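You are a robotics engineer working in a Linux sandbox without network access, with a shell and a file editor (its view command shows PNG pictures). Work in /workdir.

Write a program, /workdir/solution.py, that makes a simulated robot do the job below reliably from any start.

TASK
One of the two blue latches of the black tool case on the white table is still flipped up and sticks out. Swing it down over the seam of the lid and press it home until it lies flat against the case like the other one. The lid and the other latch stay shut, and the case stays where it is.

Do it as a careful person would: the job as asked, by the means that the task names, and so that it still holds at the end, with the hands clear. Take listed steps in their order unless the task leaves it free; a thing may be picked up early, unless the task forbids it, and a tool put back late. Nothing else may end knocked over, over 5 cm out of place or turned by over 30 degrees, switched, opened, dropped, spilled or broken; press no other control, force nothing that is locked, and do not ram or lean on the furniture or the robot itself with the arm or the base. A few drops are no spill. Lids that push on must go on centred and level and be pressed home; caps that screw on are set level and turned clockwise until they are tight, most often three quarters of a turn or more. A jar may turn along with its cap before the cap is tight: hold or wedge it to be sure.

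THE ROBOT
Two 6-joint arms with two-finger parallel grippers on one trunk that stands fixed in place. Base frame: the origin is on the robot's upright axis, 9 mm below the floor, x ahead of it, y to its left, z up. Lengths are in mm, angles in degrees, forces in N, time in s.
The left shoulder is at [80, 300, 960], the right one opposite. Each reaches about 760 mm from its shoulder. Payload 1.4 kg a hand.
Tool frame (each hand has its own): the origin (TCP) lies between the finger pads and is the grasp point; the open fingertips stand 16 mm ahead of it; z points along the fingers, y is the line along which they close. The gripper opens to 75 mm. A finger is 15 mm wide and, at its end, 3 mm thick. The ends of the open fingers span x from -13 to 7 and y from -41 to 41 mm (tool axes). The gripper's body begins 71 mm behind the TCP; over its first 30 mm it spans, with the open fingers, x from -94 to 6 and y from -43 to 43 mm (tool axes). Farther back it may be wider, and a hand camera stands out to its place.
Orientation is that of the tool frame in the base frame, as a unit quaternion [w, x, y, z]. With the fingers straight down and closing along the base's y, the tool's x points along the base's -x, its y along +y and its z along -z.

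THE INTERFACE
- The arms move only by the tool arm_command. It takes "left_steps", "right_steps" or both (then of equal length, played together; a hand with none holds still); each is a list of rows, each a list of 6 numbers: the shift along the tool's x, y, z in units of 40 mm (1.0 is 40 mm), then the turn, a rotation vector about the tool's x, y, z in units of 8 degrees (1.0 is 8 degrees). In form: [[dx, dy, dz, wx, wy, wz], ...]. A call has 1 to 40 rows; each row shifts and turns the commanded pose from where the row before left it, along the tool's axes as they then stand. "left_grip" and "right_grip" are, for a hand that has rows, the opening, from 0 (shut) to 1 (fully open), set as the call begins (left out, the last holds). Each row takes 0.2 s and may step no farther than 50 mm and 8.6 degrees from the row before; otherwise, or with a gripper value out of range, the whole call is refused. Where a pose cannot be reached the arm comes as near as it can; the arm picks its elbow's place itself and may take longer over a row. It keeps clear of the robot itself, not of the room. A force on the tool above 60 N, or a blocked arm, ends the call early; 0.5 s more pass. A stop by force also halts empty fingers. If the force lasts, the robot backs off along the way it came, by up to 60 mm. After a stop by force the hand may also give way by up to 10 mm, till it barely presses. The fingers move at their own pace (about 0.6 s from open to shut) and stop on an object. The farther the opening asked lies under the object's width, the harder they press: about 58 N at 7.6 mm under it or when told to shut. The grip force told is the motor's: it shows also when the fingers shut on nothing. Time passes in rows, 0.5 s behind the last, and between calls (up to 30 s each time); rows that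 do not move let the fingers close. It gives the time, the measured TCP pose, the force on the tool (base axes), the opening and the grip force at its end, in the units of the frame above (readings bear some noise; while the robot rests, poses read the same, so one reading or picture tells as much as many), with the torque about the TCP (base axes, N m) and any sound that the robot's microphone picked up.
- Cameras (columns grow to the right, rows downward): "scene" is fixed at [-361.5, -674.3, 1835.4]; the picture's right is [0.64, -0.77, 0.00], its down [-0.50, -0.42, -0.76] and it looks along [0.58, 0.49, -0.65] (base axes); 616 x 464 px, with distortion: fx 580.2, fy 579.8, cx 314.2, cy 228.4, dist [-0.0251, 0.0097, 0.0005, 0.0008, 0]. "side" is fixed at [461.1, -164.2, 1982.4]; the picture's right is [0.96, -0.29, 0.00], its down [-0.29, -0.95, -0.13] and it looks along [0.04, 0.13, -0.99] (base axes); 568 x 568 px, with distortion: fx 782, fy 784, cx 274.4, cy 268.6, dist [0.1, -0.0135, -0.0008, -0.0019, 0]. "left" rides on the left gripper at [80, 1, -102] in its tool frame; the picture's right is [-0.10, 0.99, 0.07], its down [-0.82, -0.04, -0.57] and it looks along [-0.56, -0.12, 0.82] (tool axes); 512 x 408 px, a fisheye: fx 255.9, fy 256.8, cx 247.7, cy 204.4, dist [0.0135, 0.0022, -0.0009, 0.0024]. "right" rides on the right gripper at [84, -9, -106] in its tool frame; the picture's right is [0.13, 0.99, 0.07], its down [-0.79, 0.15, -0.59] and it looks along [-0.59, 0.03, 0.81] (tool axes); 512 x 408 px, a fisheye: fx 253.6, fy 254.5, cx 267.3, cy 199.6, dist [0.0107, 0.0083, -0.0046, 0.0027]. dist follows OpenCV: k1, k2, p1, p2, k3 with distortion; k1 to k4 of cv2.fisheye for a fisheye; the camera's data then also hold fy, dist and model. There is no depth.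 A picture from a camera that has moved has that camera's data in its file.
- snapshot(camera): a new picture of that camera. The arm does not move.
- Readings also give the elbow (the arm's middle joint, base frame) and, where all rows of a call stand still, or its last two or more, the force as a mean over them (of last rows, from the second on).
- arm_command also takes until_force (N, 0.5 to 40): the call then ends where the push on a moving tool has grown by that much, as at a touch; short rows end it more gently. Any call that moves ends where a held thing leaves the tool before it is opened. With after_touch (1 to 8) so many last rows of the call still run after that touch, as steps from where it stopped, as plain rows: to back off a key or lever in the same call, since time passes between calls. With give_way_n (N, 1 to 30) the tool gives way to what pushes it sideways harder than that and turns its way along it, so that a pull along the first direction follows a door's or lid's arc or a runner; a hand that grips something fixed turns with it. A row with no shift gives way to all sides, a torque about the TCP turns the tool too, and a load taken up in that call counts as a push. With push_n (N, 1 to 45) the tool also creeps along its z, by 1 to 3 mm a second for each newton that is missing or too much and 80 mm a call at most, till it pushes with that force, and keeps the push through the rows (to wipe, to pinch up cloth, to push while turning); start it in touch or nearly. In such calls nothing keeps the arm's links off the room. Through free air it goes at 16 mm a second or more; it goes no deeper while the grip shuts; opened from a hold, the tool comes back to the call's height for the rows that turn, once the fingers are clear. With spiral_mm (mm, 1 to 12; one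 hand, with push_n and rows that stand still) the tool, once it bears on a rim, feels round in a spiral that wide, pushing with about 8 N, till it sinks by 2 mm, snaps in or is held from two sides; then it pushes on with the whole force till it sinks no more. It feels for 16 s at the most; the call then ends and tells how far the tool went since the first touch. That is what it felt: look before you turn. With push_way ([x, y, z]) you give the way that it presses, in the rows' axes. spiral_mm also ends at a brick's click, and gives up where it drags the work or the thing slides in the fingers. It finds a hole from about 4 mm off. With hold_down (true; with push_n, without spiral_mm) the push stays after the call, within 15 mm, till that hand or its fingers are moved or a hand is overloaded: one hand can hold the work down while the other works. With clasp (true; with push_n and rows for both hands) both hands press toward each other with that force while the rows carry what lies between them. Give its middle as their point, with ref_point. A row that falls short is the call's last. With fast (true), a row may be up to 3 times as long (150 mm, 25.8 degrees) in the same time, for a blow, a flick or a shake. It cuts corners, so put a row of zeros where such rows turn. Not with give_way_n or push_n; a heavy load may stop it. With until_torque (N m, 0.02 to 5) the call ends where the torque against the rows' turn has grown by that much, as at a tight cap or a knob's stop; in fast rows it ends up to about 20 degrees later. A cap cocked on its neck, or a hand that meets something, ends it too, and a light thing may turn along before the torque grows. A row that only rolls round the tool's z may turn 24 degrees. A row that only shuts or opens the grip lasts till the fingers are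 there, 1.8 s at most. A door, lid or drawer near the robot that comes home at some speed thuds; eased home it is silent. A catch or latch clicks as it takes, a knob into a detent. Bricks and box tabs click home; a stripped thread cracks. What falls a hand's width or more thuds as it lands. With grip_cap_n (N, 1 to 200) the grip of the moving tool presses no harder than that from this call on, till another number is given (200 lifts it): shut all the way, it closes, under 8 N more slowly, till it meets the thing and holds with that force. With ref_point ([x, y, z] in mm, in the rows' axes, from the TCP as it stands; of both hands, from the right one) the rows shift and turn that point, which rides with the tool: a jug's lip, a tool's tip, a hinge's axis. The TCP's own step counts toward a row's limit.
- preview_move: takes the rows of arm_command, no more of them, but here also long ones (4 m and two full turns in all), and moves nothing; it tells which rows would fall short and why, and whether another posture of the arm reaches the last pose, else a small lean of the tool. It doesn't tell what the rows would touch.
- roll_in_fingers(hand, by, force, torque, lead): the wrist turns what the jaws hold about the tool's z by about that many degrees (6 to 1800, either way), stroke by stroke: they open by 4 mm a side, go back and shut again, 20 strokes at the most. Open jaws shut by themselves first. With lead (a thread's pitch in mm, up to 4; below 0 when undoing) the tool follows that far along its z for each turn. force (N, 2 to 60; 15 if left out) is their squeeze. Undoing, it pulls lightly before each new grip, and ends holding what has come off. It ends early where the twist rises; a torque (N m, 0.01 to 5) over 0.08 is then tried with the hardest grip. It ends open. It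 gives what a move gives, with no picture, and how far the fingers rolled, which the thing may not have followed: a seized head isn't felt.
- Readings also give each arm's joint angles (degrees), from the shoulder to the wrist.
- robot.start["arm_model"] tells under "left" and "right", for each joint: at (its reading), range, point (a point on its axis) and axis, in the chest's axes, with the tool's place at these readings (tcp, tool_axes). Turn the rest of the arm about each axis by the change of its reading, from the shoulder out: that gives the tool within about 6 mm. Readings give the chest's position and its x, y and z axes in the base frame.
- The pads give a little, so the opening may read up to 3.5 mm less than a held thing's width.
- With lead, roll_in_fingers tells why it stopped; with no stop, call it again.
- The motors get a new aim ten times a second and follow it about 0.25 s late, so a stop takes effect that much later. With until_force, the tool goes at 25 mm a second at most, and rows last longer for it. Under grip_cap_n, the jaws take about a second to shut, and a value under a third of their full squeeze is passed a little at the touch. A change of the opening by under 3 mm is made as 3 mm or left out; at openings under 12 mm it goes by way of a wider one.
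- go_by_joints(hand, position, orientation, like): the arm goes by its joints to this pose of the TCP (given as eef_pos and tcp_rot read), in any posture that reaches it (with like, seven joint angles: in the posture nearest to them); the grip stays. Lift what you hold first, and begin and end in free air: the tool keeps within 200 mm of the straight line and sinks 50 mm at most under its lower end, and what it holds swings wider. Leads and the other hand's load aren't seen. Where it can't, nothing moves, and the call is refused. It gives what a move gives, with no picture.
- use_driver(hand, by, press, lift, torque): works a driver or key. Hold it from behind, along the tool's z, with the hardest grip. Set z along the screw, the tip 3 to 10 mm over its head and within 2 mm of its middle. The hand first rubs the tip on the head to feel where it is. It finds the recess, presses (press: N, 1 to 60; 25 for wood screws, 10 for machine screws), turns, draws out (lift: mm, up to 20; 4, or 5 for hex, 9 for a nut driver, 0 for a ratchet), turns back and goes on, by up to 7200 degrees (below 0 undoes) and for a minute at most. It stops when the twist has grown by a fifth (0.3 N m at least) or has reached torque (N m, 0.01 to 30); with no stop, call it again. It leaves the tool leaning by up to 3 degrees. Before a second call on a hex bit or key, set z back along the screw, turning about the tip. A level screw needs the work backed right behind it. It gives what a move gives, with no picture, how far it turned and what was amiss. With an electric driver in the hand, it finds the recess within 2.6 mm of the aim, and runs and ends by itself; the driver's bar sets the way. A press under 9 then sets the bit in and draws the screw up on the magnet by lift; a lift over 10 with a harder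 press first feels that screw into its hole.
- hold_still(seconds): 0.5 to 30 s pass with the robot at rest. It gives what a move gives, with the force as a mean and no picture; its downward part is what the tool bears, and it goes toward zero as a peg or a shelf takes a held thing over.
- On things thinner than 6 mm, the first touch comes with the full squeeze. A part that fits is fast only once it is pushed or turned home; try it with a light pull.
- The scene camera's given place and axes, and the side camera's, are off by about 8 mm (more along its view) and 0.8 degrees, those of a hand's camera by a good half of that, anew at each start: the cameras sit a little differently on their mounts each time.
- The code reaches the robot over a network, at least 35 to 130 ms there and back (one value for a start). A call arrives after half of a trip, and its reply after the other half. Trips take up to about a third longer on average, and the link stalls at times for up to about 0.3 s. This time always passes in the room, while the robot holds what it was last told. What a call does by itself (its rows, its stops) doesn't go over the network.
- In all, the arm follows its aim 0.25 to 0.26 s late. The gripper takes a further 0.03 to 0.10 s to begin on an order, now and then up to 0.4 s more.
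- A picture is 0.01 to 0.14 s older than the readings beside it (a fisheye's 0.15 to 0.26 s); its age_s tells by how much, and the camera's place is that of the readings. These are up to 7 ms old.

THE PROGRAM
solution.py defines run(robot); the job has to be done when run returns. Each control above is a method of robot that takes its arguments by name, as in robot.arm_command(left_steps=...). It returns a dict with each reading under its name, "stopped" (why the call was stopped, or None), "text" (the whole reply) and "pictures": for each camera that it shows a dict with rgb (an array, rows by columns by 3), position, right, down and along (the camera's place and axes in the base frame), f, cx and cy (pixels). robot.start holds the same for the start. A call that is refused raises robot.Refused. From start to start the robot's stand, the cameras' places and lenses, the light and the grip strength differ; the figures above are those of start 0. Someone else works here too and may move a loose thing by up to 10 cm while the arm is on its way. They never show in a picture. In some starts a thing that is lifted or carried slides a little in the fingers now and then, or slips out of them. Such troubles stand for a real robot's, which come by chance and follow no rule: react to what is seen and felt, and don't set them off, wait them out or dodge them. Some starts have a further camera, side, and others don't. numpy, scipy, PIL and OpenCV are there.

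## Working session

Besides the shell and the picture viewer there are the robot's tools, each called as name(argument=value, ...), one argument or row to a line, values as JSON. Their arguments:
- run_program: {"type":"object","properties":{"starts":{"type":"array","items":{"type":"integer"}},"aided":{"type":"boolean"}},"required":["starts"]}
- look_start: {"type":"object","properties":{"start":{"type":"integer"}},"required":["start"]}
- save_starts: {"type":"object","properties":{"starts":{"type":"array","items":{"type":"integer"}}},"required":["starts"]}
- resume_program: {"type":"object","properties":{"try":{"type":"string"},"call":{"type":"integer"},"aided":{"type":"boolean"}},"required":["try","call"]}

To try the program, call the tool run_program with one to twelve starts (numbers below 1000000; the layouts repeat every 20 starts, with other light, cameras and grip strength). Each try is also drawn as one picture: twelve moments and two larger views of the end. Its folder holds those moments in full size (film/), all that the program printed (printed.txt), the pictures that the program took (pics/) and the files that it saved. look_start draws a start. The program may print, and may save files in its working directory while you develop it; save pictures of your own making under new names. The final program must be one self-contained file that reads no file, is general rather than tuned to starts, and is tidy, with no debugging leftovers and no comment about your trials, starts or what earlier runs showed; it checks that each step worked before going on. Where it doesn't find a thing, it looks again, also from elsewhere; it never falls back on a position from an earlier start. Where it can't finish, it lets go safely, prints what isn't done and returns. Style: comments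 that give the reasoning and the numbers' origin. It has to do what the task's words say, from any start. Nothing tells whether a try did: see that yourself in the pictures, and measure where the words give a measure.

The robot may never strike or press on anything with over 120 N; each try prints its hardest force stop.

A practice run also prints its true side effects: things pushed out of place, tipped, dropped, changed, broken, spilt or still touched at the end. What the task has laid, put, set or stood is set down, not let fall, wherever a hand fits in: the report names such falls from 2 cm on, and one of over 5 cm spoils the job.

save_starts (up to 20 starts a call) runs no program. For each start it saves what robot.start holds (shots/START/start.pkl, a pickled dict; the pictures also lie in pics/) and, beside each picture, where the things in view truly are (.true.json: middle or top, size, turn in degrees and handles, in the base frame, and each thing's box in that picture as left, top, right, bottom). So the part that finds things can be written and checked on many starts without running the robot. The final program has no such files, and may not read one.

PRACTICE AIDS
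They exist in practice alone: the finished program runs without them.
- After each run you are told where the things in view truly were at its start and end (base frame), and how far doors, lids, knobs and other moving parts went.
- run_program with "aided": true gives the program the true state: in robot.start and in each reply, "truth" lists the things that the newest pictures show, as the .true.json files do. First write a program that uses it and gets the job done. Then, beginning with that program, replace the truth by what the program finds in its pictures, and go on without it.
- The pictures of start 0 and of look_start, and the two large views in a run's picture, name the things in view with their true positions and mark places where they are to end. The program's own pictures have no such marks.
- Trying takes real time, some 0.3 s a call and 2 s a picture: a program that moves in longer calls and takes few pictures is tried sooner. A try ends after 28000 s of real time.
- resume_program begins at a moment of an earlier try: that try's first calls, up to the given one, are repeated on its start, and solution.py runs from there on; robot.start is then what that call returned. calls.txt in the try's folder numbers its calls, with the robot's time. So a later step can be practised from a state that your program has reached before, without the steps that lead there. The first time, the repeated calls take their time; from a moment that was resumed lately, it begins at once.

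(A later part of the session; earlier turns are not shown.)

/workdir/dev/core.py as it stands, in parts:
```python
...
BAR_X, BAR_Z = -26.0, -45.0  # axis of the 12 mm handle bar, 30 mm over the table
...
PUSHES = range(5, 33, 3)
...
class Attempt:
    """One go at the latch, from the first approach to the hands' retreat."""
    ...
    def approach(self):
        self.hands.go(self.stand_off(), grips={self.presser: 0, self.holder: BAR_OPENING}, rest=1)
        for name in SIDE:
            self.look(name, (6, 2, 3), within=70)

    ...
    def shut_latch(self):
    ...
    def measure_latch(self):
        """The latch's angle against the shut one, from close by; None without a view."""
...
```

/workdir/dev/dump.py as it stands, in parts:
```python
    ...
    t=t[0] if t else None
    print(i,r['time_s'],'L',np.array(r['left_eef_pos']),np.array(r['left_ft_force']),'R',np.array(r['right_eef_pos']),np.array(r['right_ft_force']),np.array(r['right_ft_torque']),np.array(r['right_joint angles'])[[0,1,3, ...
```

run_program(
  starts=[52,53,54,55,56,57,58,59,45,46,47,44],
  aided=true,
)

```text
start 52: the program ran to its end; ended at 50 s after 41 calls; force stops 0; side effects: none; picture: runs/022_start52/film.png
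truly, at the start (base frame, mm): tool case left latch middle [623.0, 8.0, 970.0], turned to 80.0 degrees (shut 0.0, open 80.0); tool case right latch middle [630.0, -233.0, 945.0], turned to -0.0 degrees (shut 0.0, open 80.0)
truly, at the end (base frame, mm): tool case left latch middle [648.0, 6.0, 945.0], turned to -0.0 degrees (shut 0.0, open 80.0); tool case right latch middle [630.0, -233.0, 945.0], turned to -0.0 degrees (shut 0.0, open 80.0); tool case lid middle [797.0, -125.0, 979.0], turned to -0.0 degrees (shut 0.0, open 60.0); tool case middle [776.0, -124.0, 921.0], turned -94.0 degrees
truly, parts that move: tool case left latch turns from 0 (shut) to 80 (open) degrees: 80 at the start, -0 to 80 on the way, -0 at the end; tool case right latch turns from 0 (shut) to 80 (open) degrees: -0 at the start, -0 to -0 on the way, -0 at the end; tool case lid turns from 0 (shut) to 60 (open) degrees: -0 at the start, -0 to -0 on the way, -0 at the end
found left [10.3 13.5 24.4] yaw -2.3 ang 77.0 tilt [1.3 1.1] mis 0.43
cam [-0.2  0.9  8.6]
cam [ 4.6 -2.8 -5.5]
  swing_latch tip [-14.5 114.5 -37.9] [-10.2   3.5   0. ] hold [-28.7  42.6 -42.6] [-0.8 -1.2 -0.4] 14.0 [4.7 0.  0.  0. ]  0
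  meet_catch tip [-13.9 112.  -41. ] [-10.7   4.   -0.5] hold [-28.7  42.6 -42.6] [-1.4 -0.2  0. ] 14.0 [4.5 0.  0.  0. ]  1
  press_home tip [-11.1 119.8 -47.2] [-12.1   0.3   9.8] hold [-33.4  48.5 -47.4] [7.3 0.6 4. ] 14.0 [-0.  0.  0.  0.] click 4
  press_home tip [-14.6 113.1 -41. ] [ 1.9  0.4 -1.4] hold [-29.1  43.9 -42.8] [-5.8 -1.8 -0.4] 14.0 [-0.  0.  0.  0.]  5
found left [10.1  5.4 19.4] yaw -0.6 ang -5.3 tilt [3.1 0.7] mis 0.49
measured -0.9714596260619244 [-0.  0.  0.  0.]
Done: the latch lies flat against the case.

start 53: the program ran to its end; ended at 50 s after 40 calls; force stops 0; side effects: none; picture: runs/022_start53/film.png
truly, at the start (base frame, mm): tool case left latch middle [566.0, 51.0, 976.0], turned to 80.0 degrees (shut 0.0, open 80.0)
truly, at the end (base frame, mm): tool case left latch middle [590.0, 51.0, 952.0], turned to -0.0 degrees (shut 0.0, open 80.0); tool case right latch middle [585.0, -189.0, 952.0], turned to -0.0 degrees (shut 0.0, open 80.0); tool case lid middle [746.0, -73.0, 986.0], turned to -0.0 degrees (shut 0.0, open 60.0); tool case middle [725.0, -72.0, 928.0], turned -91.0 degrees
truly, parts that move: tool case left latch turns from 0 (shut) to 80 (open) degrees: 80 at the start, -0 to 80 on the way, -0 at the end; tool case right latch turns from 0 (shut) to 80 (open) degrees: -0 at the start, -0 to -0 on the way, -0 at the end; tool case lid turns from 0 (shut) to 60 (open) degrees: -0 at the start, -0 to -0 on the way, -0 at the end
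found left [ 2.3 -3.7  1.5] yaw -1.2 ang 78.4 tilt [-0.8 -0.6] mis 0.40
cam [-2.2  1.8 -2.8]
cam [-3.3  0.4  0.1]
  swing_latch tip [-11.3 116.5 -36.8] [-0.8  1.8  0.1] hold [-28.1  41.8 -42.8] [-2.  -0.3 -0.1] 13.8 [4.9 0.  0.  0. ]  0
  meet_catch tip [ -7.9 116.  -39.1] [-9.   3.9 -0.8] hold [-28.1  41.9 -42.8] [-1.6 -1.3  0.2] 13.8 [4.3 0.  0.  0. ]  1
  press_home tip [ -5.1 120.  -42.7] [-8.4  0.   7.2] hold [-31.1  44.1 -44.6] [8.9 1.7 3.3] 13.8 [-0.  0. -1.  0.] click 3
  press_home tip [ -9.9 115.4 -42.1] [ 2.5 -0.6  0.5] hold [-28.   42.2 -42.7] [-5.8 -2.2  1.8] 13.8 [-0.  0. -1.  0.]  4
found left [ -4.8   1.8 -13.1] yaw -2.3 ang 4.9 tilt [2.4 2.1] mis 0.41
measured -0.4613948612316765 [-0.  0. -1.  0.]
Done: the latch lies flat against the case.

start 54: the program ran to its end; ended at 45 s after 39 calls; force stops 0; side effects: none; picture: runs/022_start54/film.png
truly, at the start (base frame, mm): tool case left latch middle [588.0, -11.0, 963.0], turned to 80.0 degrees (shut 0.0, open 80.0); tool case right latch middle [603.0, -252.0, 939.0], turned to -0.0 degrees (shut 0.0, open 80.0)
truly, at the end (base frame, mm): tool case left latch middle [612.0, -12.0, 939.0], turned to -0.0 degrees (shut 0.0, open 80.0); tool case right latch middle [603.0, -252.0, 939.0], turned to -0.0 degrees (shut 0.0, open 80.0); tool case lid middle [767.0, -138.0, 973.0], turned to -0.0 degrees (shut 0.0, open 60.0); tool case middle [746.0, -138.0, 915.0], turned -92.0 degrees
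truly, parts that move: tool case left latch turns from 0 (shut) to 80 (open) degrees: 80 at the start, -0 to 80 on the way, -0 at the end; tool case right latch turns from 0 (shut) to 80 (open) degrees: -0 at the start, -0 to -0 on the way, -0 at the end; tool case lid turns from 0 (shut) to 60 (open) degrees: -0 at the start, -0 to -0 on the way, -0 at the end
found left [ 1.8 15.1 -1.6] yaw 1.7 ang 80.3 tilt [ 5.3 -0.7] mis 0.36
cam [-9.2 -1.7  4.7]
cam [ 5.2 -0.9 -5.2]
  swing_latch tip [ -9.8 118.6 -34.3] [-5.6  1.9  0.1] hold [-26.7  40.6 -42.9] [-0.5  1.1  0.1] 13.9 [4.8 0.  0.  0. ]  0
  meet_catch tip [ -7.3 116.4 -36.3] [-11.5   4.6   0.1] hold [-26.7  40.6 -42.9] [ 1.7  0.3 -0.4] 13.9 [4.1 0.  0.  0. ]  1
  press_home tip [ -4.4 118.7 -38.9] [ 0.9 -3.   4.7] hold [-29.   44.3 -44.6] [3.1 0.7 3.3] 13.9 [-0.  0.  0.  0.] click 2
  press_home tip [ -8.1 114.7 -37.4] [ 6.4 -2.1 -0.7] hold [-26.7  41.2 -42.8] [-0.4 -0.2  0.6] 13.9 [-0.  0.  0.  0.]  3
found left [-1.9  7.5  8.8] yaw -0.9 ang -3.9 tilt [0.3 3. ] mis 0.60
measured -2.7128904398616562 [-0.  0.  0.  0.]
Done: the latch lies flat against the case.

start 55: the program ran to its end; ended at 53 s after 43 calls; force stops 0; side effects: none; picture: runs/022_start55/film.png
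truly, at the start (base frame, mm): tool case left latch middle [603.0, 60.0, 967.0], turned to 80.0 degrees (shut 0.0, open 80.0); tool case right latch middle [631.0, -179.0, 942.0], turned to -0.0 degrees (shut 0.0, open 80.0)
truly, at the end (base frame, mm): tool case left latch middle [627.0, 61.0, 942.0], turned to -0.0 degrees (shut 0.0, open 80.0); tool case right latch middle [631.0, -179.0, 942.0], turned to -0.0 degrees (shut 0.0, open 80.0); tool case lid middle [788.0, -57.0, 977.0], turned to -0.0 degrees (shut 0.0, open 60.0); tool case middle [767.0, -57.0, 919.0], turned -89.0 degrees
truly, parts that move: tool case left latch turns from 0 (shut) to 80 (open) degrees: 80 at the start, -0 to 80 on the way, -0 at the end; tool case right latch turns from 0 (shut) to 80 (open) degrees: -0 at the start, -0 to -0 on the way, -0 at the end; tool case lid turns from 0 (shut) to 60 (open) degrees: -0 at the start, -0 to -0 on the way, -0 at the end
found left [ 7.8 -2.4  9.9] yaw 2.1 ang 79.4 tilt [3.1 0.7] mis 0.46
cam [3.  2.2 0.7]
cam [ 3.9  4.4 -1.2]
  swing_latch tip [-11.3 118.3 -33.8] [-7.1  1.7  0.2] hold [-26.4  41.6 -42. ] [ 1.3 -0.2 -0.3] 13.7 [4.9 0.  0.  0. ]  0
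  meet_catch tip [-10.2 113.9 -37.1] [-10.9   2.5   0.3] hold [-26.4  41.5 -42. ] [1.1 0.9 0. ] 13.7 [4.8 0.  0.  0. ]  1
  press_home tip [ -6.1 123.8 -45.5] [-14.5  -1.6  16.8] hold [-33.9  45.3 -48.1] [13.3  0.4  8.6] 13.9 [-0.  0.  0.  0.] click 6
  press_home tip [-11.8 116.1 -39.3] [ 0.8  0.3 -0.7] hold [-25.4  40.6 -42.3] [-5.4 -2.   0. ] 13.7 [-0.  0.  0.  0.]  7
found left [ -6.   -0.7 -25.8] yaw 1.4 ang 4.9 tilt [5.3 1. ] mis 0.37
measured 0.2099567970466758 [-0.  0.  0.  0.]
Done: the latch lies flat against the case.

start 56: the program ran to its end; ended at 55 s after 43 calls; force stops 0; side effects: none; picture: runs/022_start56/film.png
truly, at the start (base frame, mm): tool case left latch middle [600.0, -14.0, 964.0], turned to 80.0 degrees (shut 0.0, open 80.0); tool case right latch middle [604.0, -255.0, 939.0], turned to -0.0 degrees (shut 0.0, open 80.0)
truly, at the end (base frame, mm): tool case left latch middle [624.0, -16.0, 939.0], turned to -0.0 degrees (shut 0.0, open 80.0); tool case right latch middle [604.0, -256.0, 939.0], turned to -0.0 degrees (shut 0.0, open 80.0); tool case lid middle [772.0, -149.0, 973.0], turned to -0.0 degrees (shut 0.0, open 60.0); tool case middle [751.0, -147.0, 916.0], turned -95.0 degrees
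truly, parts that move: tool case left latch turns from 0 (shut) to 80 (open) degrees: 80 at the start, -0 to 80 on the way, -0 at the end; tool case right latch turns from 0 (shut) to 80 (open) degrees: -0 at the start, -0 to -0 on the way, -0 at the end; tool case lid turns from 0 (shut) to 60 (open) degrees: -0 at the start, -0 to -0 on the way, -0 at the end
found left [ -6.  -14.2  18.5] yaw -7.6 ang 76.9 tilt [-2.5  0.5] mis 0.40
cam [-0.9  1.4  5.5]
cam [-1.1  0.2 -2.6]
  swing_latch tip [-12. 118. -37.] [-8.1  4.2 -1.1] hold [-28.1  41.5 -44. ] [2.4 1.4 0.5] 13.6 [ 4.9  1.  -1.   0. ]  0
  meet_catch tip [-10.5 114.2 -40.4] [-3.6  1.3  0.7] hold [-28.1  41.5 -44. ] [ 1.7  0.1 -0.7] 13.6 [ 4.8  1.  -1.   0. ]  1
  press_home tip [ -7.5 122.  -50.4] [-13.6   2.5  16.4] hold [-35.1  49.9 -50.7] [13.7  0.   5.3] 13.6 [-0.  1. -1.  0.] click 6
  press_home tip [-11.4 114.7 -42.8] [ 3.2 -1.4 -0.5] hold [-28.3  40.8 -43.7] [-2.3 -0.4 -0.3] 13.6 [-0.  0. -1.  0.]  7
found left [ -1.4 -13.7  12.2] yaw -7.8 ang 1.4 tilt [-2.4  1.4] mis 0.41
measured -1.9029955512262742 [-0.  0. -1.  0.]
Done: the latch lies flat against the case.

start 57: the program ran to its end; ended at 57 s after 44 calls; force stops 0; side effects: none; picture: runs/022_start57/film.png
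truly, at the start (base frame, mm): tool case left latch middle [583.0, 38.0, 966.0], turned to 80.0 degrees (shut 0.0, open 80.0); tool case right latch middle [601.0, -203.0, 941.0], turned to -0.0 degrees (shut 0.0, open 80.0)
truly, at the end (base frame, mm): tool case left latch middle [607.0, 37.0, 941.0], turned to -0.0 degrees (shut 0.0, open 80.0); tool case right latch middle [601.0, -203.0, 941.0], turned to -0.0 degrees (shut 0.0, open 80.0); tool case lid middle [763.0, -87.0, 976.0], turned to -0.0 degrees (shut 0.0, open 60.0); tool case middle [742.0, -86.0, 918.0], turned -91.0 degrees
truly, parts that move: tool case left latch turns from 0 (shut) to 80 (open) degrees: 80 at the start, -0 to 80 on the way, -0 at the end; tool case right latch turns from 0 (shut) to 80 (open) degrees: -0 at the start, -0 to -0 on the way, -0 at the end; tool case lid turns from 0 (shut) to 60 (open) degrees: -0 at the start, -0 to -0 on the way, -0 at the end
found left [-2.6  2.2 -9.8] yaw -2.7 ang 82.4 tilt [-0.4  1.2] mis 0.66
cam [-1.2  3.3  6.3]
cam [-1.4 -1.8  4.5]
  swing_latch tip [ -9.8 118.2 -34.4] [-6.2  3.   0.4] hold [-25.8  41.8 -41. ] [-0.4  0.2  0.5] 13.6 [5.1 0.  0.  0. ]  0
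  meet_catch tip [ -7.  114.2 -35.3] [-7.2  3.   0.3] hold [-25.8  41.9 -41. ] [-0.4  0.1  0. ] 13.6 [4.9 0.  0.  0. ]  1
  press_home tip [ -2.1 119.4 -43. ] [-18.5  -1.6  18.4] hold [-34.   45.5 -50.6] [18.6  0.6  8.3] 13.6 [-0.  0.  0.  0.] click 7
  press_home tip [ -8.7 115.2 -38.6] [ 2.   0.2 -1.3] hold [-25.7  42.  -41. ] [-4.4 -1.7 -0.1] 13.6 [-0.  0.  0.  0.]  8
found left [ -2.3   0.8 -12. ] yaw -2.2 ang 1.7 tilt [-0.5  1.6] mis 0.52
measured -0.41455113200820115 [-0.  0.  0.  0.]
Done: the latch lies flat against the case.

start 58: the program ran to its end; ended at 57 s after 45 calls; force stops 0; side effects: none; picture: runs/022_start58/film.png
truly, at the start (base frame, mm): tool case left latch middle [577.0, 7.0, 976.0], turned to 80.0 degrees (shut 0.0, open 80.0); tool case right latch middle [591.0, -234.0, 952.0], turned to -0.0 degrees (shut 0.0, open 80.0)
truly, at the end (base frame, mm): tool case left latch middle [600.0, 6.0, 952.0], turned to -0.0 degrees (shut 0.0, open 80.0); tool case right latch middle [591.0, -234.0, 952.0], turned to -0.0 degrees (shut 0.0, open 80.0); tool case lid middle [754.0, -120.0, 986.0], turned to -0.0 degrees (shut 0.0, open 60.0); tool case middle [733.0, -119.0, 928.0], turned -92.0 degrees
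truly, parts that move: tool case left latch turns from 0 (shut) to 80 (open) degrees: 80 at the start, -0 to 80 on the way, -0 at the end; tool case right latch turns from 0 (shut) to 80 (open) degrees: -0 at the start, -0 to -0 on the way, -0 at the end; tool case lid turns from 0 (shut) to 60 (open) degrees: -0 at the start, -0 to -0 on the way, -0 at the end
found left [ 2.9 -4.5 -5. ] yaw -4.3 ang 78.3 tilt [-1.  -1.9] mis 0.48
cam [-2.6 -1.5 -0.5]
cam [-0.8 -3.8  4.2]
  swing_latch tip [-11.1 118.2 -35.6] [-8.3  4.  -0.2] hold [-27.7  40.2 -42.2] [2.6 1.1 0.7] 13.8 [5. 0. 0. 0.]  0
  meet_catch tip [ -9.6 114.9 -38.8] [-12.    4.6  -2.1] hold [-27.7  40.2 -42.2] [ 1.4  1.3 -0.1] 13.8 [4.9 0.  0.  0. ]  1
  press_home tip [ -4.3 118.1 -53.3] [-20.8   1.1  21.3] hold [-36.2  42.3 -52.2] [20.4 -1.3  7.9] 14.0 [-0.  1.  0.  0.] click 8
  press_home tip [-13.6 114.5 -43.9] [-1.   0.9 -2. ] hold [-28.7  39.9 -42.1] [-4.1 -1.8 -0.4] 13.8 [-0. -1.  0.  0.]  9
found left [ -0.8  -0.9 -18.2] yaw -4.5 ang 4.4 tilt [0.3 0.9] mis 0.44
measured 0.3520921166247408 [-0. -1.  0.  0.]
Done: the latch lies flat against the case.

start 59: the program ran to its end; ended at 55 s after 45 calls; force stops 0; side effects: none; picture: runs/022_start59/film.png
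truly, at the start (base frame, mm): tool case left latch middle [579.0, -5.0, 973.0], turned to 80.0 degrees (shut 0.0, open 80.0); tool case right latch middle [590.0, -246.0, 949.0], turned to -0.0 degrees (shut 0.0, open 80.0)
truly, at the end (base frame, mm): tool case left latch middle [603.0, -7.0, 949.0], turned to -0.0 degrees (shut 0.0, open 80.0); tool case right latch middle [590.0, -247.0, 949.0], turned to -0.0 degrees (shut 0.0, open 80.0); tool case lid middle [755.0, -135.0, 983.0], turned to -0.0 degrees (shut 0.0, open 60.0); tool case middle [734.0, -134.0, 925.0], turned -93.0 degrees
truly, parts that move: tool case left latch turns from 0 (shut) to 80 (open) degrees: 80 at the start, -0 to 80 on the way, -0 at the end; tool case right latch turns from 0 (shut) to 80 (open) degrees: -0 at the start, -0 to -0 on the way, -0 at the end; tool case lid turns from 0 (shut) to 60 (open) degrees: -0 at the start, -0 to -0 on the way, -0 at the end
found left [13.6 -1.2  3. ] yaw -1.9 ang 79.3 tilt [1.3 0.6] mis 0.38
cam [ 0.7  2.3 -6.8]
cam [ 2.6 -3.1 -1.1]
  swing_latch tip [-11.5 116.1 -36.4] [-10.7   5.5  -0.2] hold [-26.7  40.4 -41.8] [0.7 0.5 0.2] 13.8 [4.9 0.  0.  0. ]  0
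  meet_catch tip [-10.1 112.1 -37.6] [-10.9   3.9   0. ] hold [-26.7  40.5 -41.8] [ 0.9  0.6 -0.2] 13.8 [4.8 0.  0.  0. ]  1
  press_home tip [ -6.1 122.4 -54.3] [-19.1  -0.6  21.1] hold [-34.7  46.4 -51.9] [18.4  1.3  8.5] 13.9 [-0.  0.  0.  0.] click 8
  press_home tip [-13.4 114.  -39.2] [-1.2  0.7 -0.6] hold [-27.4  40.8 -42. ] [-3.8 -1.9  0.1] 13.8 [-0.  -1.   0.   0.6]  9
found left [-3.4 12.3  4.1] yaw -1.5 ang 1.7 tilt [1.1 1.1] mis 0.41
measured -0.8136863338123099 [-0.  -1.   0.   0.6]
Done: the latch lies flat against the case.

start 45: the program ran to its end; ended at 57 s after 45 calls; force stops 0; side effects: none; picture: runs/022_start45/film.png
truly, at the start (base frame, mm): tool case left latch middle [596.0, 55.0, 966.0], turned to 80.0 degrees (shut 0.0, open 80.0); tool case right latch middle [642.0, -182.0, 941.0], turned to -0.0 degrees (shut 0.0, open 80.0)
truly, at the end (base frame, mm): tool case left latch middle [620.0, 57.0, 941.0], turned to -0.0 degrees (shut 0.0, open 80.0); tool case right latch middle [642.0, -182.0, 941.0], turned to -0.0 degrees (shut 0.0, open 80.0); tool case lid middle [789.0, -48.0, 976.0], turned to -0.0 degrees (shut 0.0, open 60.0); tool case middle [768.0, -50.0, 918.0], turned -85.0 degrees
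truly, parts that move: tool case left latch turns from 0 (shut) to 80 (open) degrees: 80 at the start, -0 to 80 on the way, -0 at the end; tool case right latch turns from 0 (shut) to 80 (open) degrees: -0 at the start, -0 to -0 on the way, -0 at the end; tool case lid turns from 0 (shut) to 60 (open) degrees: -0 at the start, -0 to -0 on the way, -0 at the end
found left [4.9 2.  7.4] yaw 7.5 ang 79.2 tilt [0.5 0.8] mis 0.55
cam [-1.6  5.1  5.4]
cam [-1.   1.7 -0.2]
  swing_latch tip [-12.7 115.7 -37.4] [-12.2   4.2   0.2] hold [-26.6  40.8 -42.2] [4.  1.6 1.1] 13.6 [4.9 0.  0.  0. ]  0
  meet_catch tip [-12.5 110.3 -38. ] [-9.3  3.5  0.8] hold [-26.6  40.9 -42.2] [2.6 0.7 0.3] 13.6 [4.8 0.  0.  0. ]  1
  press_home tip [ -8.2 123.5 -54.2] [-18.8  -3.7  22.4] hold [-34.5  46.8 -52.8] [17.2  2.4  8.2] 14.0 [-0.  0.  0.  0.] click 8
  press_home tip [-15.6 111.8 -38.8] [-3.3  2.  -1. ] hold [-27.4  43.  -42.2] [ 0.2 -0.7 -0.6] 13.8 [-0.  0.  0.  0.]  9
found left [-5.4  9.9 -4.4] yaw 5.1 ang 4.4 tilt [1.6 2.3] mis 0.46
measured -0.9224644876154944 [-0.  0.  0.  0.]
Done: the latch lies flat against the case.

start 46: the program ran to its end; ended at 60 s after 46 calls; force stops 0; side effects: none; picture: runs/022_start46/film.png
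truly, at the start (base frame, mm): tool case left latch middle [598.0, 27.0, 972.0], turned to 80.0 degrees (shut 0.0, open 80.0)
truly, at the end (base frame, mm): tool case left latch middle [620.0, 25.0, 948.0], turned to -0.0 degrees (shut 0.0, open 80.0); tool case right latch middle [605.0, -214.0, 948.0], turned to -0.0 degrees (shut 0.0, open 80.0); tool case lid middle [771.0, -104.0, 982.0], turned to -0.0 degrees (shut 0.0, open 60.0); tool case middle [750.0, -103.0, 924.0], turned -94.0 degrees
truly, parts that move: tool case left latch turns from 0 (shut) to 80 (open) degrees: 80 at the start, -0 to 80 on the way, -0 at the end; tool case right latch turns from 0 (shut) to 80 (open) degrees: -0 at the start, -0 to -0 on the way, -0 at the end; tool case lid turns from 0 (shut) to 60 (open) degrees: -0 at the start, -0 to -0 on the way, -0 at the end
found left [ -6.1 -12.   19.8] yaw -4.7 ang 77.5 tilt [ 2.1 -0. ] mis 0.45
cam [-0.8  2.7  5.4]
cam [ 6.3  3.4 -6. ]
  swing_latch tip [-11.  117.3 -36.7] [-5.8  3.1 -0.4] hold [-27.   38.6 -43.8] [1.8 0.5 1.3] 13.6 [ 5.1  0.  -1.   0. ]  0
  meet_catch tip [ -9.  114.7 -40.9] [-11.5   5.   -1. ] hold [-27.   38.6 -43.8] [1.7 1.3 1.8] 13.6 [ 4.9  0.  -1.   0. ]  1
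  press_home tip [ -3.2 120.3 -59.6] [-19.5   1.1  25. ] hold [-37.5  44.8 -52.8] [15.6 -5.   6. ] 14.0 [-0.  1. -1.  0.] click 9
  press_home tip [-15.  115.6 -47.4] [-2.5  0.9 -1.5] hold [-28.2  38.1 -43.8] [-6.3 -1.5 -0.3] 13.6 [-0. -1. -1.  0.]  10
found left [  7.5  -9.3 -10.3] yaw -7.6 ang 1.6 tilt [1.1 1.1] mis 0.36
measured -0.6966144958545897 [-0. -1. -1.  0.]
Done: the latch lies flat against the case.

start 47: the program ran to its end; ended at 52 s after 42 calls; force stops 0; side effects: none; picture: runs/022_start47/film.png
truly, at the start (base frame, mm): tool case left latch middle [572.0, 37.0, 974.0], turned to 80.0 degrees (shut 0.0, open 80.0); tool case right latch middle [602.0, -202.0, 950.0], turned to -0.0 degrees (shut 0.0, open 80.0)
truly, at the end (base frame, mm): tool case left latch middle [597.0, 37.0, 950.0], turned to -0.0 degrees (shut 0.0, open 80.0); tool case right latch middle [603.0, -203.0, 950.0], turned to -0.0 degrees (shut 0.0, open 80.0); tool case lid middle [758.0, -79.0, 984.0], turned to -0.0 degrees (shut 0.0, open 60.0); tool case middle [737.0, -79.0, 926.0], turned -89.0 degrees
truly, parts that move: tool case left latch turns from 0 (shut) to 80 (open) degrees: 80 at the start, -0 to 80 on the way, -0 at the end; tool case right latch turns from 0 (shut) to 80 (open) degrees: -0 at the start, -0 to -0 on the way, -0 at the end; tool case lid turns from 0 (shut) to 60 (open) degrees: -0 at the start, -0 to -0 on the way, -0 at the end
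found left [15.4 -5.  -7.3] yaw -1.8 ang 80.3 tilt [0.  1.2] mis 0.50
cam [-2.6  2.5  9.2]
cam [ 1.1 -1.1 -6.2]
  swing_latch tip [ -9.7 117.2 -35.3] [-5.5  3.2 -0.1] hold [-26.   42.3 -42.5] [-1.8  0.2 -0.4] 13.8 [ 4.9  0.  -1.   0. ]  0
  meet_catch tip [ -8.6 113.7 -37.7] [-7.9  1.8  1. ] hold [-26.   42.3 -42.5] [-2.6 -0.8  0.1] 13.8 [ 4.7  0.  -1.   0. ]  1
  press_home tip [ -4.1 118.2 -43.5] [-12.8  -0.7  12.7] hold [-32.   46.8 -47.6] [10.6 -0.5  6.5] 13.8 [-0.  0. -1.  0.] click 5
  press_home tip [ -9.  112.7 -39.6] [ 2.8 -0.4 -1.6] hold [-26.8  44.  -42.3] [-1.8 -0.1  0. ] 13.8 [-0.  0. -1.  0.]  6
found left [ 7.2 -5.7 -6.5] yaw -1.9 ang 2.9 tilt [0.3 2.1] mis 0.41
measured -0.35009783790985605 [-0.  0. -1.  0.]
Done: the latch lies flat against the case.

start 44: the program ran to its end; ended at 60 s after 45 calls; force stops 0; side effects: none; picture: runs/022_start44/film.png
truly, at the start (base frame, mm): tool case left latch middle [596.0, 19.0, 966.0], turned to 80.0 degrees (shut 0.0, open 80.0)
truly, at the end (base frame, mm): tool case left latch middle [620.0, 17.0, 941.0], turned to -0.0 degrees (shut 0.0, open 80.0); tool case right latch middle [606.0, -223.0, 941.0], turned to -0.0 degrees (shut 0.0, open 80.0); tool case lid middle [772.0, -112.0, 976.0], turned to -0.0 degrees (shut 0.0, open 60.0); tool case middle [751.0, -111.0, 918.0], turned -93.0 degrees
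truly, parts that move: tool case left latch turns from 0 (shut) to 80 (open) degrees: 80 at the start, -0 to 80 on the way, -0 at the end; tool case right latch turns from 0 (shut) to 80 (open) degrees: -0 at the start, -0 to -0 on the way, -0 at the end; tool case lid turns from 0 (shut) to 60 (open) degrees: -0 at the start, -0 to -0 on the way, -0 at the end
found left [  2.9  -0.  -18.8] yaw -3.9 ang 81.1 tilt [-1. -2.] mis 0.32
cam [-0.2  3.9 -1.9]
cam [-1.  -0.1  6.8]
  swing_latch tip [ -9.8 117.4 -34. ] [-4.2  1.5  0.7] hold [-26.   40.7 -42.5] [0.2 0.9 0.1] 13.7 [5.1 0.  0.  0. ]  0
  meet_catch tip [ -7.3 113.5 -34.7] [-7.8  2.3  0.6] hold [-26.   40.7 -42.5] [ 0.7  0.8 -0.7] 13.7 [5. 0. 0. 0.]  1
  press_home tip [ -1.7 118.1 -43.5] [-20.9   0.6  21.9] hold [-35.1  45.9 -52.9] [19.3 -0.3 10.2] 13.7 [-0.  0.  0.  0.] click 8
  press_home tip [-11.6 116.8 -40.4] [-2.4  2.3 -2.1] hold [-26.4  41.8 -42.6] [-4.1 -1.9  0.4] 13.7 [-0.  0.  0.  0.]  9
found left [ -0.8   4.2 -19.6] yaw -4.1 ang 1.8 tilt [-0.9 -1.1] mis 0.36
measured -0.922044237477408 [-0.  0.  0.  0.]
Done: the latch lies flat against the case.
```

```bash
cd /workdir && cp dev/core.py dev/core_v4.py && cat > dev/exp7.py <<'E'

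_run0=run
def run(robot):
    global find_case,PUSHES,BAR_X
    f0=find_case;n=[0];bx=BAR_X;P=PUSHES
    rng=np.random.default_rng(int(abs(sum(robot.start['left_eef_pos']))*10))
    def find_case(h,l):
        global PUSHES,BAR_X
        c=f0(h,l);n[0]+=1;BAR_X=bx;PUSHES=P;n[1:]=[h,c]
        if n[0]==1:
            a=rng.uniform(0,6.28);d=95*np.array([np.cos(a),np.sin(a),0]);print('INJECT shift',d);c=replace(c,origin=c.origin+d)
        if n[0]==2: print('INJECT short grip');BAR_X=bx-30
        if n[0]==3: print('INJECT weak');PUSHES=(5,)
        return c
    try:
        _run0(robot)
        print('INJECT mirror');h,c=n[1:];PUSHES=range(5,27,3)
        c=f0(h,['right']);A=Attempt(h,c);A.approach()
        try: A.shut_latch()
        except Setback as e: print(e)
        A.measure_latch()
    finally: find_case=f0;BAR_X=bx;PUSHES=P
VERB=0
E
cat dev/core.py dev/exp7.py dev/wrap.py > solution.py; python -c "import solution"
```

```text
(no output)
```

run_program(
  starts=[45,46,49,55,58],
  aided=true,
)

```text
start 45: the program ran to its end; ended at 170 s after 129 calls; force stops 0; side effects: none; picture: runs/023_start45/film.png
truly, at the start (base frame, mm): tool case left latch middle [596.0, 55.0, 966.0], turned to 80.0 degrees (shut 0.0, open 80.0); tool case right latch middle [642.0, -182.0, 941.0], turned to -0.0 degrees (shut 0.0, open 80.0)
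truly, at the end (base frame, mm): tool case left latch middle [619.0, 58.0, 941.0], turned to -0.0 degrees (shut 0.0, open 80.0); tool case right latch middle [641.0, -181.0, 941.0], turned to -0.0 degrees (shut 0.0, open 80.0); tool case lid middle [788.0, -47.0, 976.0], turned to -0.0 degrees (shut 0.0, open 60.0); tool case middle [767.0, -49.0, 918.0], turned -85.0 degrees
truly, parts that move: tool case left latch turns from 0 (shut) to 80 (open) degrees: 80 at the start, -0 to 80 on the way, -0 at the end; tool case right latch turns from 0 (shut) to 80 (open) degrees: -0 at the start, -0 to -0 on the way, -0 at the end; tool case lid turns from 0 (shut) to 60 (open) degrees: -0 at the start, -0 to -0 on the way, -0 at the end
 tilt [1.2 1.5] mis 0.44
measured 3.8693840993947557 [5. 0. 0. 0.]
  swing_latch tip [ -9.7 116.3 -32.1] [-0.5  0.   2.5] hold [-25.9  39.8 -42.7] [2.4 0.6 0.2] 13.6 [5. 0. 0. 0.]  6
  meet_catch tip [ -8.7 116.  -39. ] [-8.2  2.7 -0.1] hold [-25.9  39.8 -42.7] [2.3 2.  0.1] 13.6 [4.9 0.  0.  0. ]  7
  press_home tip [ -3.7 126.1 -55.4] [-18.2  -1.3  22. ] hold [-33.7  45.7 -53.6] [13.8  1.5  7.8] 14.0 [-0.  0.  0.  0.] click 14
  press_home tip [-13.6 118.7 -41.3] [-2.6  2.5 -1.7] hold [-26.1  39.7 -42.9] [-3.2 -0.8  0.8] 13.8 [-0.  0.  0.  0.]  15
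found left [-6.3  8.4 -3.7] yaw 6.0 ang 2.0 tilt [1.1 1.8] mis 0.46
measured -1.2436302641985453 [-0.  0.  0.  0.]
Done: the latch lies flat against the case.
INJECT mirror
found right [-2.6  9.5  2.8] yaw 5.7 ang -2.6 tilt [1.4 0.2] mis 0.47
  !! approach ['left hand out of reach, approached as far as the arm can: row 14 (row 14: joint 6 at its end (1 is at the shoulder); short by 4.0 mm and 2.0 degrees)']
  swing_latch tip [ -8.5 118.5 -44.1] [ 5.8 -1.2 -1. ] hold [-27.2 -43.2 -43.4] [-6.3  5.7 -0.5] 13.8 [-0.  1.  0.  0.]  17
  meet_catch tip [ -2.6 118.4 -34.9] [ 2.4 -0.2 -0.2] hold [-27.2 -43.2 -43.4] [-6.3  4.5 -0.6] 13.8 [-0.  1.  0.  0.]  18
  meet_catch tip [ -2.2 117.1 -37.9] [-12.1  -0.7  -0.8] hold [-27.2 -43.1 -43.4] [-7.2  5.5  0.3] 13.8 [-0.  1.  0.  0.]  19
  !! press_home ['stopped in row 4 (left hand): the arm was blocked; the commanded pose is now the measured one']
  press_home tip [ -4.1 116.6 -42.7] [3.8 0.5 1. ] hold [-30.7 -44.  -43.7] [-5.7  5.3 -0.2] 13.8 [-0. -1.  1.  0.]  27
  !! retreat ['left hand out of reach, approached as far as the arm can: row 1 (row 1: joint 6 at its end (1 is at the shoulder); short by 0.0 mm and 5.0 degrees)']
  !! retreat ['left hand out of reach, approached as far as the arm can: row 4 (row 4: joint 6 at its end (1 is at the shoulder); short by 11.0 mm and 1.0 degrees)']
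  !! retreat ['left hand out of reach, approached as far as the arm can: row 3 (row 3: joint 6 at its end (1 is at the shoulder); short by 19.0 mm and 1.0 degrees)']
an arm was stopped or could not reach
  !! measure_latch ['left hand out of reach, approached as far as the arm can: row 2 (row 2: joint 6 at its end (1 is at the shoulder); short by 22.0 mm and 4.0 degrees)']
  !! measure_latch ['left hand out of reach, approached as far as the arm can: row 2 (row 2: joint 6 at its end (1 is at the shoulder); short by 28.0 mm and 2.0 degrees)']
measured -2.9423171114326223 [-0. -1.  2.  0.]

start 46: the program ran to its end; ended at 176 s after 133 calls; force stops 0; side effects: none; picture: runs/023_start46/film.png
truly, at the start (base frame, mm): tool case left latch middle [598.0, 27.0, 972.0], turned to 80.0 degrees (shut 0.0, open 80.0)
truly, at the end (base frame, mm): tool case left latch middle [623.0, 27.0, 948.0], turned to -0.0 degrees (shut 0.0, open 80.0); tool case right latch middle [607.0, -213.0, 948.0], turned to -0.0 degrees (shut 0.0, open 80.0); tool case lid middle [773.0, -104.0, 982.0], turned to -0.0 degrees (shut 0.0, open 60.0); tool case middle [753.0, -103.0, 924.0], turned -94.0 degrees
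truly, parts that move: tool case left latch turns from 0 (shut) to 80 (open) degrees: 80 at the start, -0 to 80 on the way, -0 at the end; tool case right latch turns from 0 (shut) to 80 (open) degrees: -0 at the start, -0 to -0 on the way, -0 at the end; tool case lid turns from 0 (shut) to 60 (open) degrees: -0 at the start, -0 to -0 on the way, -0 at the end
found left [ -3.6 -13.4  19.3] yaw -5.0 ang 76.7 tilt [ 2.  -0.1] mis 0.50
INJECT shift [-19.6  93.    0. ]
cam [-0.8  2.8  5.4]
cam [ 6.3  3.5 -6. ]
Setback: the latch is not where it was last seen
found left [-0.4 -9.8 17.5] yaw -4.7 ang 77.5 tilt [ 1.9 -0.1] mis 0.41
INJECT short grip
Setback: the fingers missed the handle
found left [ -0.8 -10.7  14.6] yaw -4.9 ang 78.1 tilt [2.1 0.6] mis 0.40
INJECT weak
  swing_latch tip [ -9.8 118.5 -36.8] [-6.8  2.7 -0.4] hold [-27.   41.  -43.5] [-1.   0.6 -0.2] 13.6 [ 5.1  1.  -1.   0. ]  1
  meet_catch tip [ -8.3 116.7 -40. ] [-8.9  2.4 -0.9] hold [-27.   41.  -43.5] [0.6 0.5 0.5] 13.6 [ 4.9  1.  -1.   0. ]  2
  press_home tip [-11.6 114.5 -41.2] [ 5.5 -1.2 -0.2] hold [-26.9  41.2 -43.7] [-5.  -0.3  0.5] 13.6 [ 5.  1. -1.  0.]  4
Setback: the catch did not click
found left [-6.5 -8.4 21.2] yaw -3.9 ang 2.4 tilt [ 1.5 -0.1] mis 0.40
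measured 3.979365891675231 [ 5.  1. -1.  0.]
  swing_latch tip [ -7.8 119.3 -42.9] [ 4.  -1.1 -0.1] hold [-27.8  42.4 -42. ] [-0.4 -0.5  0.1] 13.6 [ 5.  1. -1.  0.]  6
  meet_catch tip [ -6.  119.8 -40.6] [-11.8   4.1   0. ] hold [-27.7  42.3 -42. ] [-0.5 -0.4  0.6] 13.6 [ 4.9  1.  -1.   0. ]  7
  press_home tip [ -0.9 123.4 -63.2] [-20.8   1.3  22.3] hold [-37.3  46.8 -51.4] [17.5 -3.4  7.6] 14.0 [-0.  1. -1.  0.] click 14
  press_home tip [-12.2 121.3 -51.5] [-0.7 -1.2 -2.5] hold [-28.1  43.  -41.9] [ 0.8 -0.1  0.2] 13.6 [-0.  1. -1.  0.]  15
found left [ -2.3 -10.6  15.1] yaw -4.7 ang -0.7 tilt [1.9 0.7] mis 0.41
measured 0.0429940432934206 [-0.  1. -1.  0.]
Done: the latch lies flat against the case.
INJECT mirror
found right [11.6 -9.  -4.2] yaw -7.8 ang -3.8 tilt [ 1.  -0.9] mis 0.39
  swing_latch tip [ -7.4 117.5 -43.1] [ 4.1 -0.4 -0.5] hold [-25.9 -41.9 -45.5] [ 3.6 -3.6  1. ] 13.6 [-0.   3.  -1.  -0.6]  17
  meet_catch tip [ -3.4 117.6 -37.9] [-0.1 -1.2  0.8] hold [-25.9 -41.9 -45.5] [ 2.7 -3.2  0.1] 13.6 [-0.   3.  -1.  -0.6]  18
  meet_catch tip [  0.3 117.5 -37.2] [-6.2 -0.2 -0.4] hold [-25.9 -41.9 -45.5] [ 2.9 -3.5  0.8] 13.6 [-0.   3.  -1.  -0.6]  19
  meet_catch tip [  0.6 114.8 -38. ] [-7.7  0.   1.5] hold [-25.9 -41.9 -45.5] [ 2.9 -4.1  0.9] 13.6 [-0.   3.  -1.  -0.6]  20
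  press_home tip [ -2.6 111.2 -39.5] [ 0.4  0.9 -1.7] hold [-27.9 -40.9 -46.1] [-9.   7.5 -0.2] 13.6 [-0.   2.   0.  -0.6]  29
the catch did not click
measured -0.20375082235141662 [-0.   2.   0.  -0.6]

start 49: the program ran to its end; ended at 174 s after 132 calls; force stops 0; side effects: none; picture: runs/023_start49/film.png
truly, at the start (base frame, mm): tool case left latch middle [619.0, 5.0, 964.0], turned to 80.0 degrees (shut 0.0, open 80.0); tool case right latch middle [618.0, -236.0, 939.0], turned to -0.0 degrees (shut 0.0, open 80.0)
truly, at the end (base frame, mm): tool case left latch middle [642.0, 5.0, 939.0], turned to -0.0 degrees (shut 0.0, open 80.0); tool case right latch middle [618.0, -233.0, 939.0], turned to -0.0 degrees (shut 0.0, open 80.0); tool case lid middle [788.0, -129.0, 974.0], turned to -0.0 degrees (shut 0.0, open 60.0); tool case middle [767.0, -127.0, 916.0], turned -96.0 degrees
truly, parts that move: tool case left latch turns from 0 (shut) to 80 (open) degrees: 80 at the start, -0 to 80 on the way, -0 at the end; tool case right latch turns from 0 (shut) to 80 (open) degrees: -0 at the start, -0 to -0 on the way, -0 at the end; tool case lid turns from 0 (shut) to 60 (open) degrees: -0 at the start, -0 to -0 on the way, -0 at the end
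found left [-15.1 -11.9  11.8] yaw -8.6 ang 78.4 tilt [-3.8  0.6] mis 0.48
INJECT shift [-78.  -54.2   0. ]
cam None
cam None
cam None
cam None
Setback: the latch is not where it was last seen
found left [ -9.5 -10.7  15.1] yaw -8.5 ang 77.6 tilt [-3.9 -0.3] mis 0.45
INJECT short grip
cam [1.8 2.9 3.7]
cam [ 1.2  2.5 -2.2]
Setback: the fingers missed the handle
found left [ -8.3 -12.3   8.8] yaw -9.2 ang 77.6 tilt [-3.7  0.1] mis 0.47
INJECT weak
  swing_latch tip [ -9.  118.7 -36.1] [-9.2  4.5  0.5] hold [-27.4  42.7 -43.7] [ 0.1  0.8 -0.2] 13.9 [5. 0. 0. 0.]  1
  meet_catch tip [ -7.8 115.  -39. ] [-12.2   5.4  -1.7] hold [-27.3  42.7 -43.7] [0.2 1.2 0. ] 13.9 [4.7 0.  0.  0. ]  2
  press_home tip [ -8.6 112.4 -40.6] [ 1.5  0.6 -0.4] hold [-27.3  43.1 -43.8] [-3.3 -1.   1. ] 13.9 [4.9 0.  0.  0. ]  4
Setback: the catch did not click
found left [-13.9 -10.7  13. ] yaw -8.2 ang 6.7 tilt [-4.4  0.1] mis 0.47
measured 3.907538028486808 [4.9 0.  0.  0. ]
  swing_latch tip [ -6.6 117.3 -43.6] [ 7.6 -2.3  0.3] hold [-28.3  41.5 -42.1] [2.4 1.2 1.3] 13.7 [4.8 0.  0.  0. ]  6
  meet_catch tip [ -5.5 116.6 -38.8] [-9.5  4.5  0.1] hold [-28.3  41.5 -42.1] [2.5 2.2 0.1] 13.7 [4.8 0.  0.  0. ]  7
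  meet_catch tip [ -4.8 113.5 -41.5] [-9.3  4.6  0.3] hold [-28.3  41.5 -42.1] [2.3 1.4 0.5] 13.7 [4.7 0.  0.  0. ]  8
  press_home tip [ -2.3 117.3 -51.9] [-15.    2.4  13.3] hold [-34.4  47.1 -48.3] [12.3  0.4  6.7] 13.9 [-0.  0.  0.  0.] click 12
  press_home tip [ -5.  112.9 -47. ] [ 2.5 -2.4 -0.8] hold [-29.3  42.9 -42.3] [-4.  -1.9 -0.3] 13.7 [-0.  0.  0.  0.]  13
found left [-10.9 -12.3   4.7] yaw -9.2 ang 4.5 tilt [-3.7  1.2] mis 0.42
measured -0.6322051968924978 [-0.  0.  0.  0.]
Done: the latch lies flat against the case.
INJECT mirror
found right [-10.6 -12.2   9. ] yaw -8.7 ang 0.2 tilt [-4.   0.3] mis 0.45
  swing_latch tip [-12.9 115.8 -41.2] [ 3.8 -1.9  0.3] hold [-24.  -39.8 -41.1] [-3.1  2.6  0.4] 13.9 [-0.  0.  0.  0.]  15
  meet_catch tip [-12.1 115.2 -42. ] [-9.4 -0.1  0.7] hold [-24.  -39.8 -41.1] [-2.6  1.1 -0.6] 13.9 [-0.  0.  0.  0.]  16
  !! press_home ['stopped in row 3 (left hand): the arm was blocked; the commanded pose is now the measured one']
  press_home tip [-13.7 114.2 -42. ] [ 0.8 -0.5  2.1] hold [-27.4 -40.8 -41.1] [-9.4  7.8  0.4] 13.9 [-0.  -1.   3.   0.1]  24
an arm was stopped or could not reach
measured -0.5998022390759417 [-0.  -1.   3.   0.1]

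start 55: the program ran to its end; ended at 171 s after 136 calls; force stops 0; side effects: none; picture: runs/023_start55/film.png
truly, at the start (base frame, mm): tool case left latch middle [603.0, 60.0, 967.0], turned to 80.0 degrees (shut 0.0, open 80.0); tool case right latch middle [631.0, -179.0, 942.0], turned to -0.0 degrees (shut 0.0, open 80.0)
truly, at the end (base frame, mm): tool case left latch middle [626.0, 59.0, 942.0], turned to -0.0 degrees (shut 0.0, open 80.0); tool case right latch middle [631.0, -181.0, 942.0], turned to -0.0 degrees (shut 0.0, open 80.0); tool case lid middle [787.0, -58.0, 977.0], turned to -0.0 degrees (shut 0.0, open 60.0); tool case middle [766.0, -58.0, 919.0], turned -89.0 degrees
truly, parts that move: tool case left latch turns from 0 (shut) to 80 (open) degrees: 80 at the start, -0 to 80 on the way, -0 at the end; tool case right latch turns from 0 (shut) to 80 (open) degrees: -0 at the start, -0 to -0 on the way, -0 at the end; tool case lid turns from 0 (shut) to 60 (open) degrees: -0 at the start, -0 to -0 on the way, -0 at the end
 8.9  1.5 10.5] yaw 2.3 ang 78.5 tilt [ 3.2 -0.2] mis 0.44
INJECT weak
  swing_latch tip [-11.5 117.8 -36.9] [-6.2  1.6  0. ] hold [-25.8  41.2 -43.4] [-1.1 -0.1  0. ] 13.7 [ 4.9  0.  -1.   0. ]  1
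  meet_catch tip [-10.1 113.7 -38.7] [-8.3  2.3 -0.1] hold [-25.8  41.2 -43.4] [ 0.3  0.2 -1.2] 13.7 [ 4.9  0.  -1.   0. ]  2
  press_home tip [-12.1 110.5 -38. ] [ 2.3 -0.9 -0.2] hold [-26.   41.7 -43.3] [-3.1 -0.6  0.2] 13.7 [ 4.9  0.  -1.   0. ]  4
Setback: the catch did not click
found left [ -5.5  -0.3 -23.2] yaw 1.7 ang 8.5 tilt [5.2 0.3] mis 0.41
measured 4.526220552808131 [ 5.  0. -1.  0.]
  swing_latch tip [ -9.  116.4 -32.5] [0.  0.6 2.2] hold [-26.   43.1 -40.5] [-1.   0.2 -0.6] 13.7 [ 5.  0. -1.  0.]  6
  meet_catch tip [ -8.5 116.2 -39.1] [-8.2  3.   0.1] hold [-26.   43.1 -40.5] [-0.9  0.8 -0.2] 13.7 [ 4.9  0.  -1.   0. ]  7
  press_home tip [ -3.1 123.9 -48.1] [-16.6   1.2  16.5] hold [-32.6  47.2 -45.8] [11.1 -0.8  9. ] 13.9 [-0.  0. -1.  0.] click 12
  press_home tip [ -8.6 118.3 -40.7] [ 0.3  0.1 -2. ] hold [-26.   44.5 -40.5] [-3.1 -2.9 -0.7] 13.7 [-0.  0. -1.  0.]  13
found left [ -6.4   1.  -26.6] yaw 1.1 ang 6.9 tilt [5.5 1.4] mis 0.39
measured 0.40787060510565265 [-0.  0. -1.  0.]
Done: the latch lies flat against the case.
INJECT mirror
found right [ -3.5  -1.9 -21.7] yaw 3.0 ang 1.8 tilt [ 4.8 -0.6] mis 0.42
  swing_latch tip [ -7.3 116.7 -43.4] [ 6.4  1.1 -0.8] hold [-27.  -41.  -40.6] [ 0.1 -0.5 -0.1] 13.9 [-0.  1. -1.  0.]  15
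  meet_catch tip [ -2.6 116.8 -37.1] [-6.1 -0.4 -1.2] hold [-27.  -41.  -40.6] [-0.1 -0.5 -0.2] 13.9 [-0.  1. -1.  0.]  16
  meet_catch tip [  0.1 115.5 -35.7] [-7.4 -0.3 -0.5] hold [-27.  -41.  -40.6] [ 0.4 -0.3 -0.6] 13.9 [-0.  1. -1.  0.]  17
  meet_catch tip [  0.5 112.6 -38.3] [-8.4 -0.8  0.8] hold [-27.  -41.  -40.6] [-0.3 -0.5 -0.2] 13.9 [-0.  1. -1.  0.]  18
  !! press_home ['stopped in row 2 (left hand): the arm was blocked; the commanded pose is now the measured one']
  press_home tip [ -0.5 112.1 -38.8] [3.2 0.8 0.3] hold [-29.4 -43.8 -41.5] [-10.7   7.    0. ] 13.9 [-0. -2. -2.  0.]  26
  !! retreat ["left hand out of reach, approached as far as the arm can: row 1 (row 1: the arm can't take that pose from this posture; short by 0.0 mm and 4.0 degrees)"]
  !! retreat ['left hand out of reach, approached as far as the arm can: row 6 (row 6: joint 6 at its end (1 is at the shoulder); short by 10.0 mm and 1.0 degrees)']
an arm was stopped or could not reach
measured -0.6557476536828419 [-0. -2. -2.  0.]

start 58: the program ran to its end; ended at 169 s after 133 calls; force stops 0; side effects: none; picture: runs/023_start58/film.png
truly, at the start (base frame, mm): tool case left latch middle [577.0, 7.0, 976.0], turned to 80.0 degrees (shut 0.0, open 80.0); tool case right latch middle [591.0, -234.0, 952.0], turned to -0.0 degrees (shut 0.0, open 80.0)
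truly, at the end (base frame, mm): tool case left latch middle [595.0, 9.0, 952.0], turned to -0.0 degrees (shut 0.0, open 80.0); tool case right latch middle [595.0, -231.0, 952.0], turned to -0.0 degrees (shut 0.0, open 80.0); tool case lid middle [754.0, -111.0, 986.0], turned to -0.0 degrees (shut 0.0, open 60.0); tool case middle [733.0, -111.0, 928.0], turned -90.0 degrees
truly, parts that move: tool case left latch turns from 0 (shut) to 80 (open) degrees: 80 at the start, -0 to 80 on the way, -0 at the end; tool case right latch turns from 0 (shut) to 80 (open) degrees: -0 at the start, -0 to -0 on the way, -0 at the end; tool case lid turns from 0 (shut) to 60 (open) degrees: -0 at the start, -0 to -0 on the way, -0 at the end
found left [ -1.6  -3.6 -10.4] yaw -4.4 ang 80.4 tilt [-0.8 -0.4] mis 0.46
INJECT shift [-18.  -93.3   0. ]
cam [-2.7 -1.4 -0.4]
cam [-0.8 -3.8  4.2]
Setback: the latch is not where it was last seen
found left [  3.4  -1.9 -17.7] yaw -4.3 ang 82.2 tilt [0.  0.1] mis 0.52
INJECT short grip
Setback: the fingers missed the handle
found left [-0.3 -5.1 -7.7] yaw -4.4 ang 80.6 tilt [-0.9 -0.4] mis 0.41
INJECT weak
  swing_latch tip [-10.1 119.  -34.8] [-3.2  1.   0.1] hold [-26.7  41.9 -41.9] [-0.6  0.2  0.7] 13.6 [5.1 0.  0.  0. ]  1
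  meet_catch tip [ -8.  115.8 -36.3] [-7.6  3.5 -0.3] hold [-26.7  41.9 -42. ] [ 0.7  1.  -0.1] 13.6 [4.9 0.  0.  0. ]  2
  press_home tip [-11.3 114.3 -37.4] [ 5.4 -2.  -0.6] hold [-27.1  43.  -42. ] [-0.8 -1.1  0.9] 13.6 [5. 0. 0. 0.]  4
Setback: the catch did not click
found left [ -0.2  -1.1 -18.4] yaw -4.4 ang 8.8 tilt [0.2 0.8] mis 0.37
measured 3.853032528798664 [5. 0. 0. 0.]
  swing_latch tip [ -6.2 118.1 -28.4] [ 4.2 -0.3  1.7] hold [-26.1  41.6 -40.4] [-1.7 -1.  -0.1] 13.8 [5. 0. 0. 0.]  6
  meet_catch tip [ -4.1 118.5 -36.3] [-7.3  2.8 -0.1] hold [-26.   41.6 -40.4] [-2.  -0.3  0. ] 13.8 [5. 0. 0. 0.]  7
  meet_catch tip [ -3.7 116.6 -38.5] [-7.4  3.5 -0.3] hold [-26.   41.6 -40.4] [-0.9 -0.6 -0.5] 13.8 [4.9 0.  0.  0. ]  8
  press_home tip [  2.  120.9 -51.5] [-20.6   1.1  19.5] hold [-34.1  43.6 -50.8] [17.5 -1.5 10. ] 14.0 [-0.  0.  0.  0.] click 15
  press_home tip [ -7.  119.3 -42.9] [-0.4  1.1 -1.3] hold [-25.8  40.7 -40.3] [-0.2 -0.3  0.9] 13.8 [-0.  0.  0.  0.]  16
found left [ -0.9  -0.7 -19. ] yaw -4.8 ang 4.4 tilt [0.4 1. ] mis 0.45
measured 0.22412870205505797 [-0.  0.  0.  0.]
Done: the latch lies flat against the case.
INJECT mirror
found right [  4.3  -0.9 -11.6] yaw -4.5 ang -3.5 tilt [ 0.1 -1.6] mis 0.38
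  swing_latch tip [ -7.3 119.3 -41.8] [ 4.  -1.8  0.4] hold [-25.8 -42.2 -39.1] [ 2.4 -2.6  0.4] 13.8 [-0.  0.  0.  0.]  18
  meet_catch tip [ -2.3 118.7 -35.8] [-5.   0.9  0.5] hold [-25.8 -42.2 -39. ] [ 2.5 -2.  -0.8] 13.8 [-0.  0.  0.  0.]  19
  meet_catch tip [ -1.2 118.9 -39.5] [-6.8  0.4 -0.7] hold [-25.8 -42.2 -39. ] [ 3.  -2.8  0.5] 13.8 [-0.  0.  0.  0.]  20
  press_home tip [ -4.9 119.7 -46. ] [ 2.  -0.5 -2. ] hold [-27.4 -42.  -38.9] [-6.9  6.9  0.5] 13.8 [-0.  -7.   3.   2.3]  29
the catch did not click
measured -0.4400582634570913 [-0.  -7.   3.   2.3]
```

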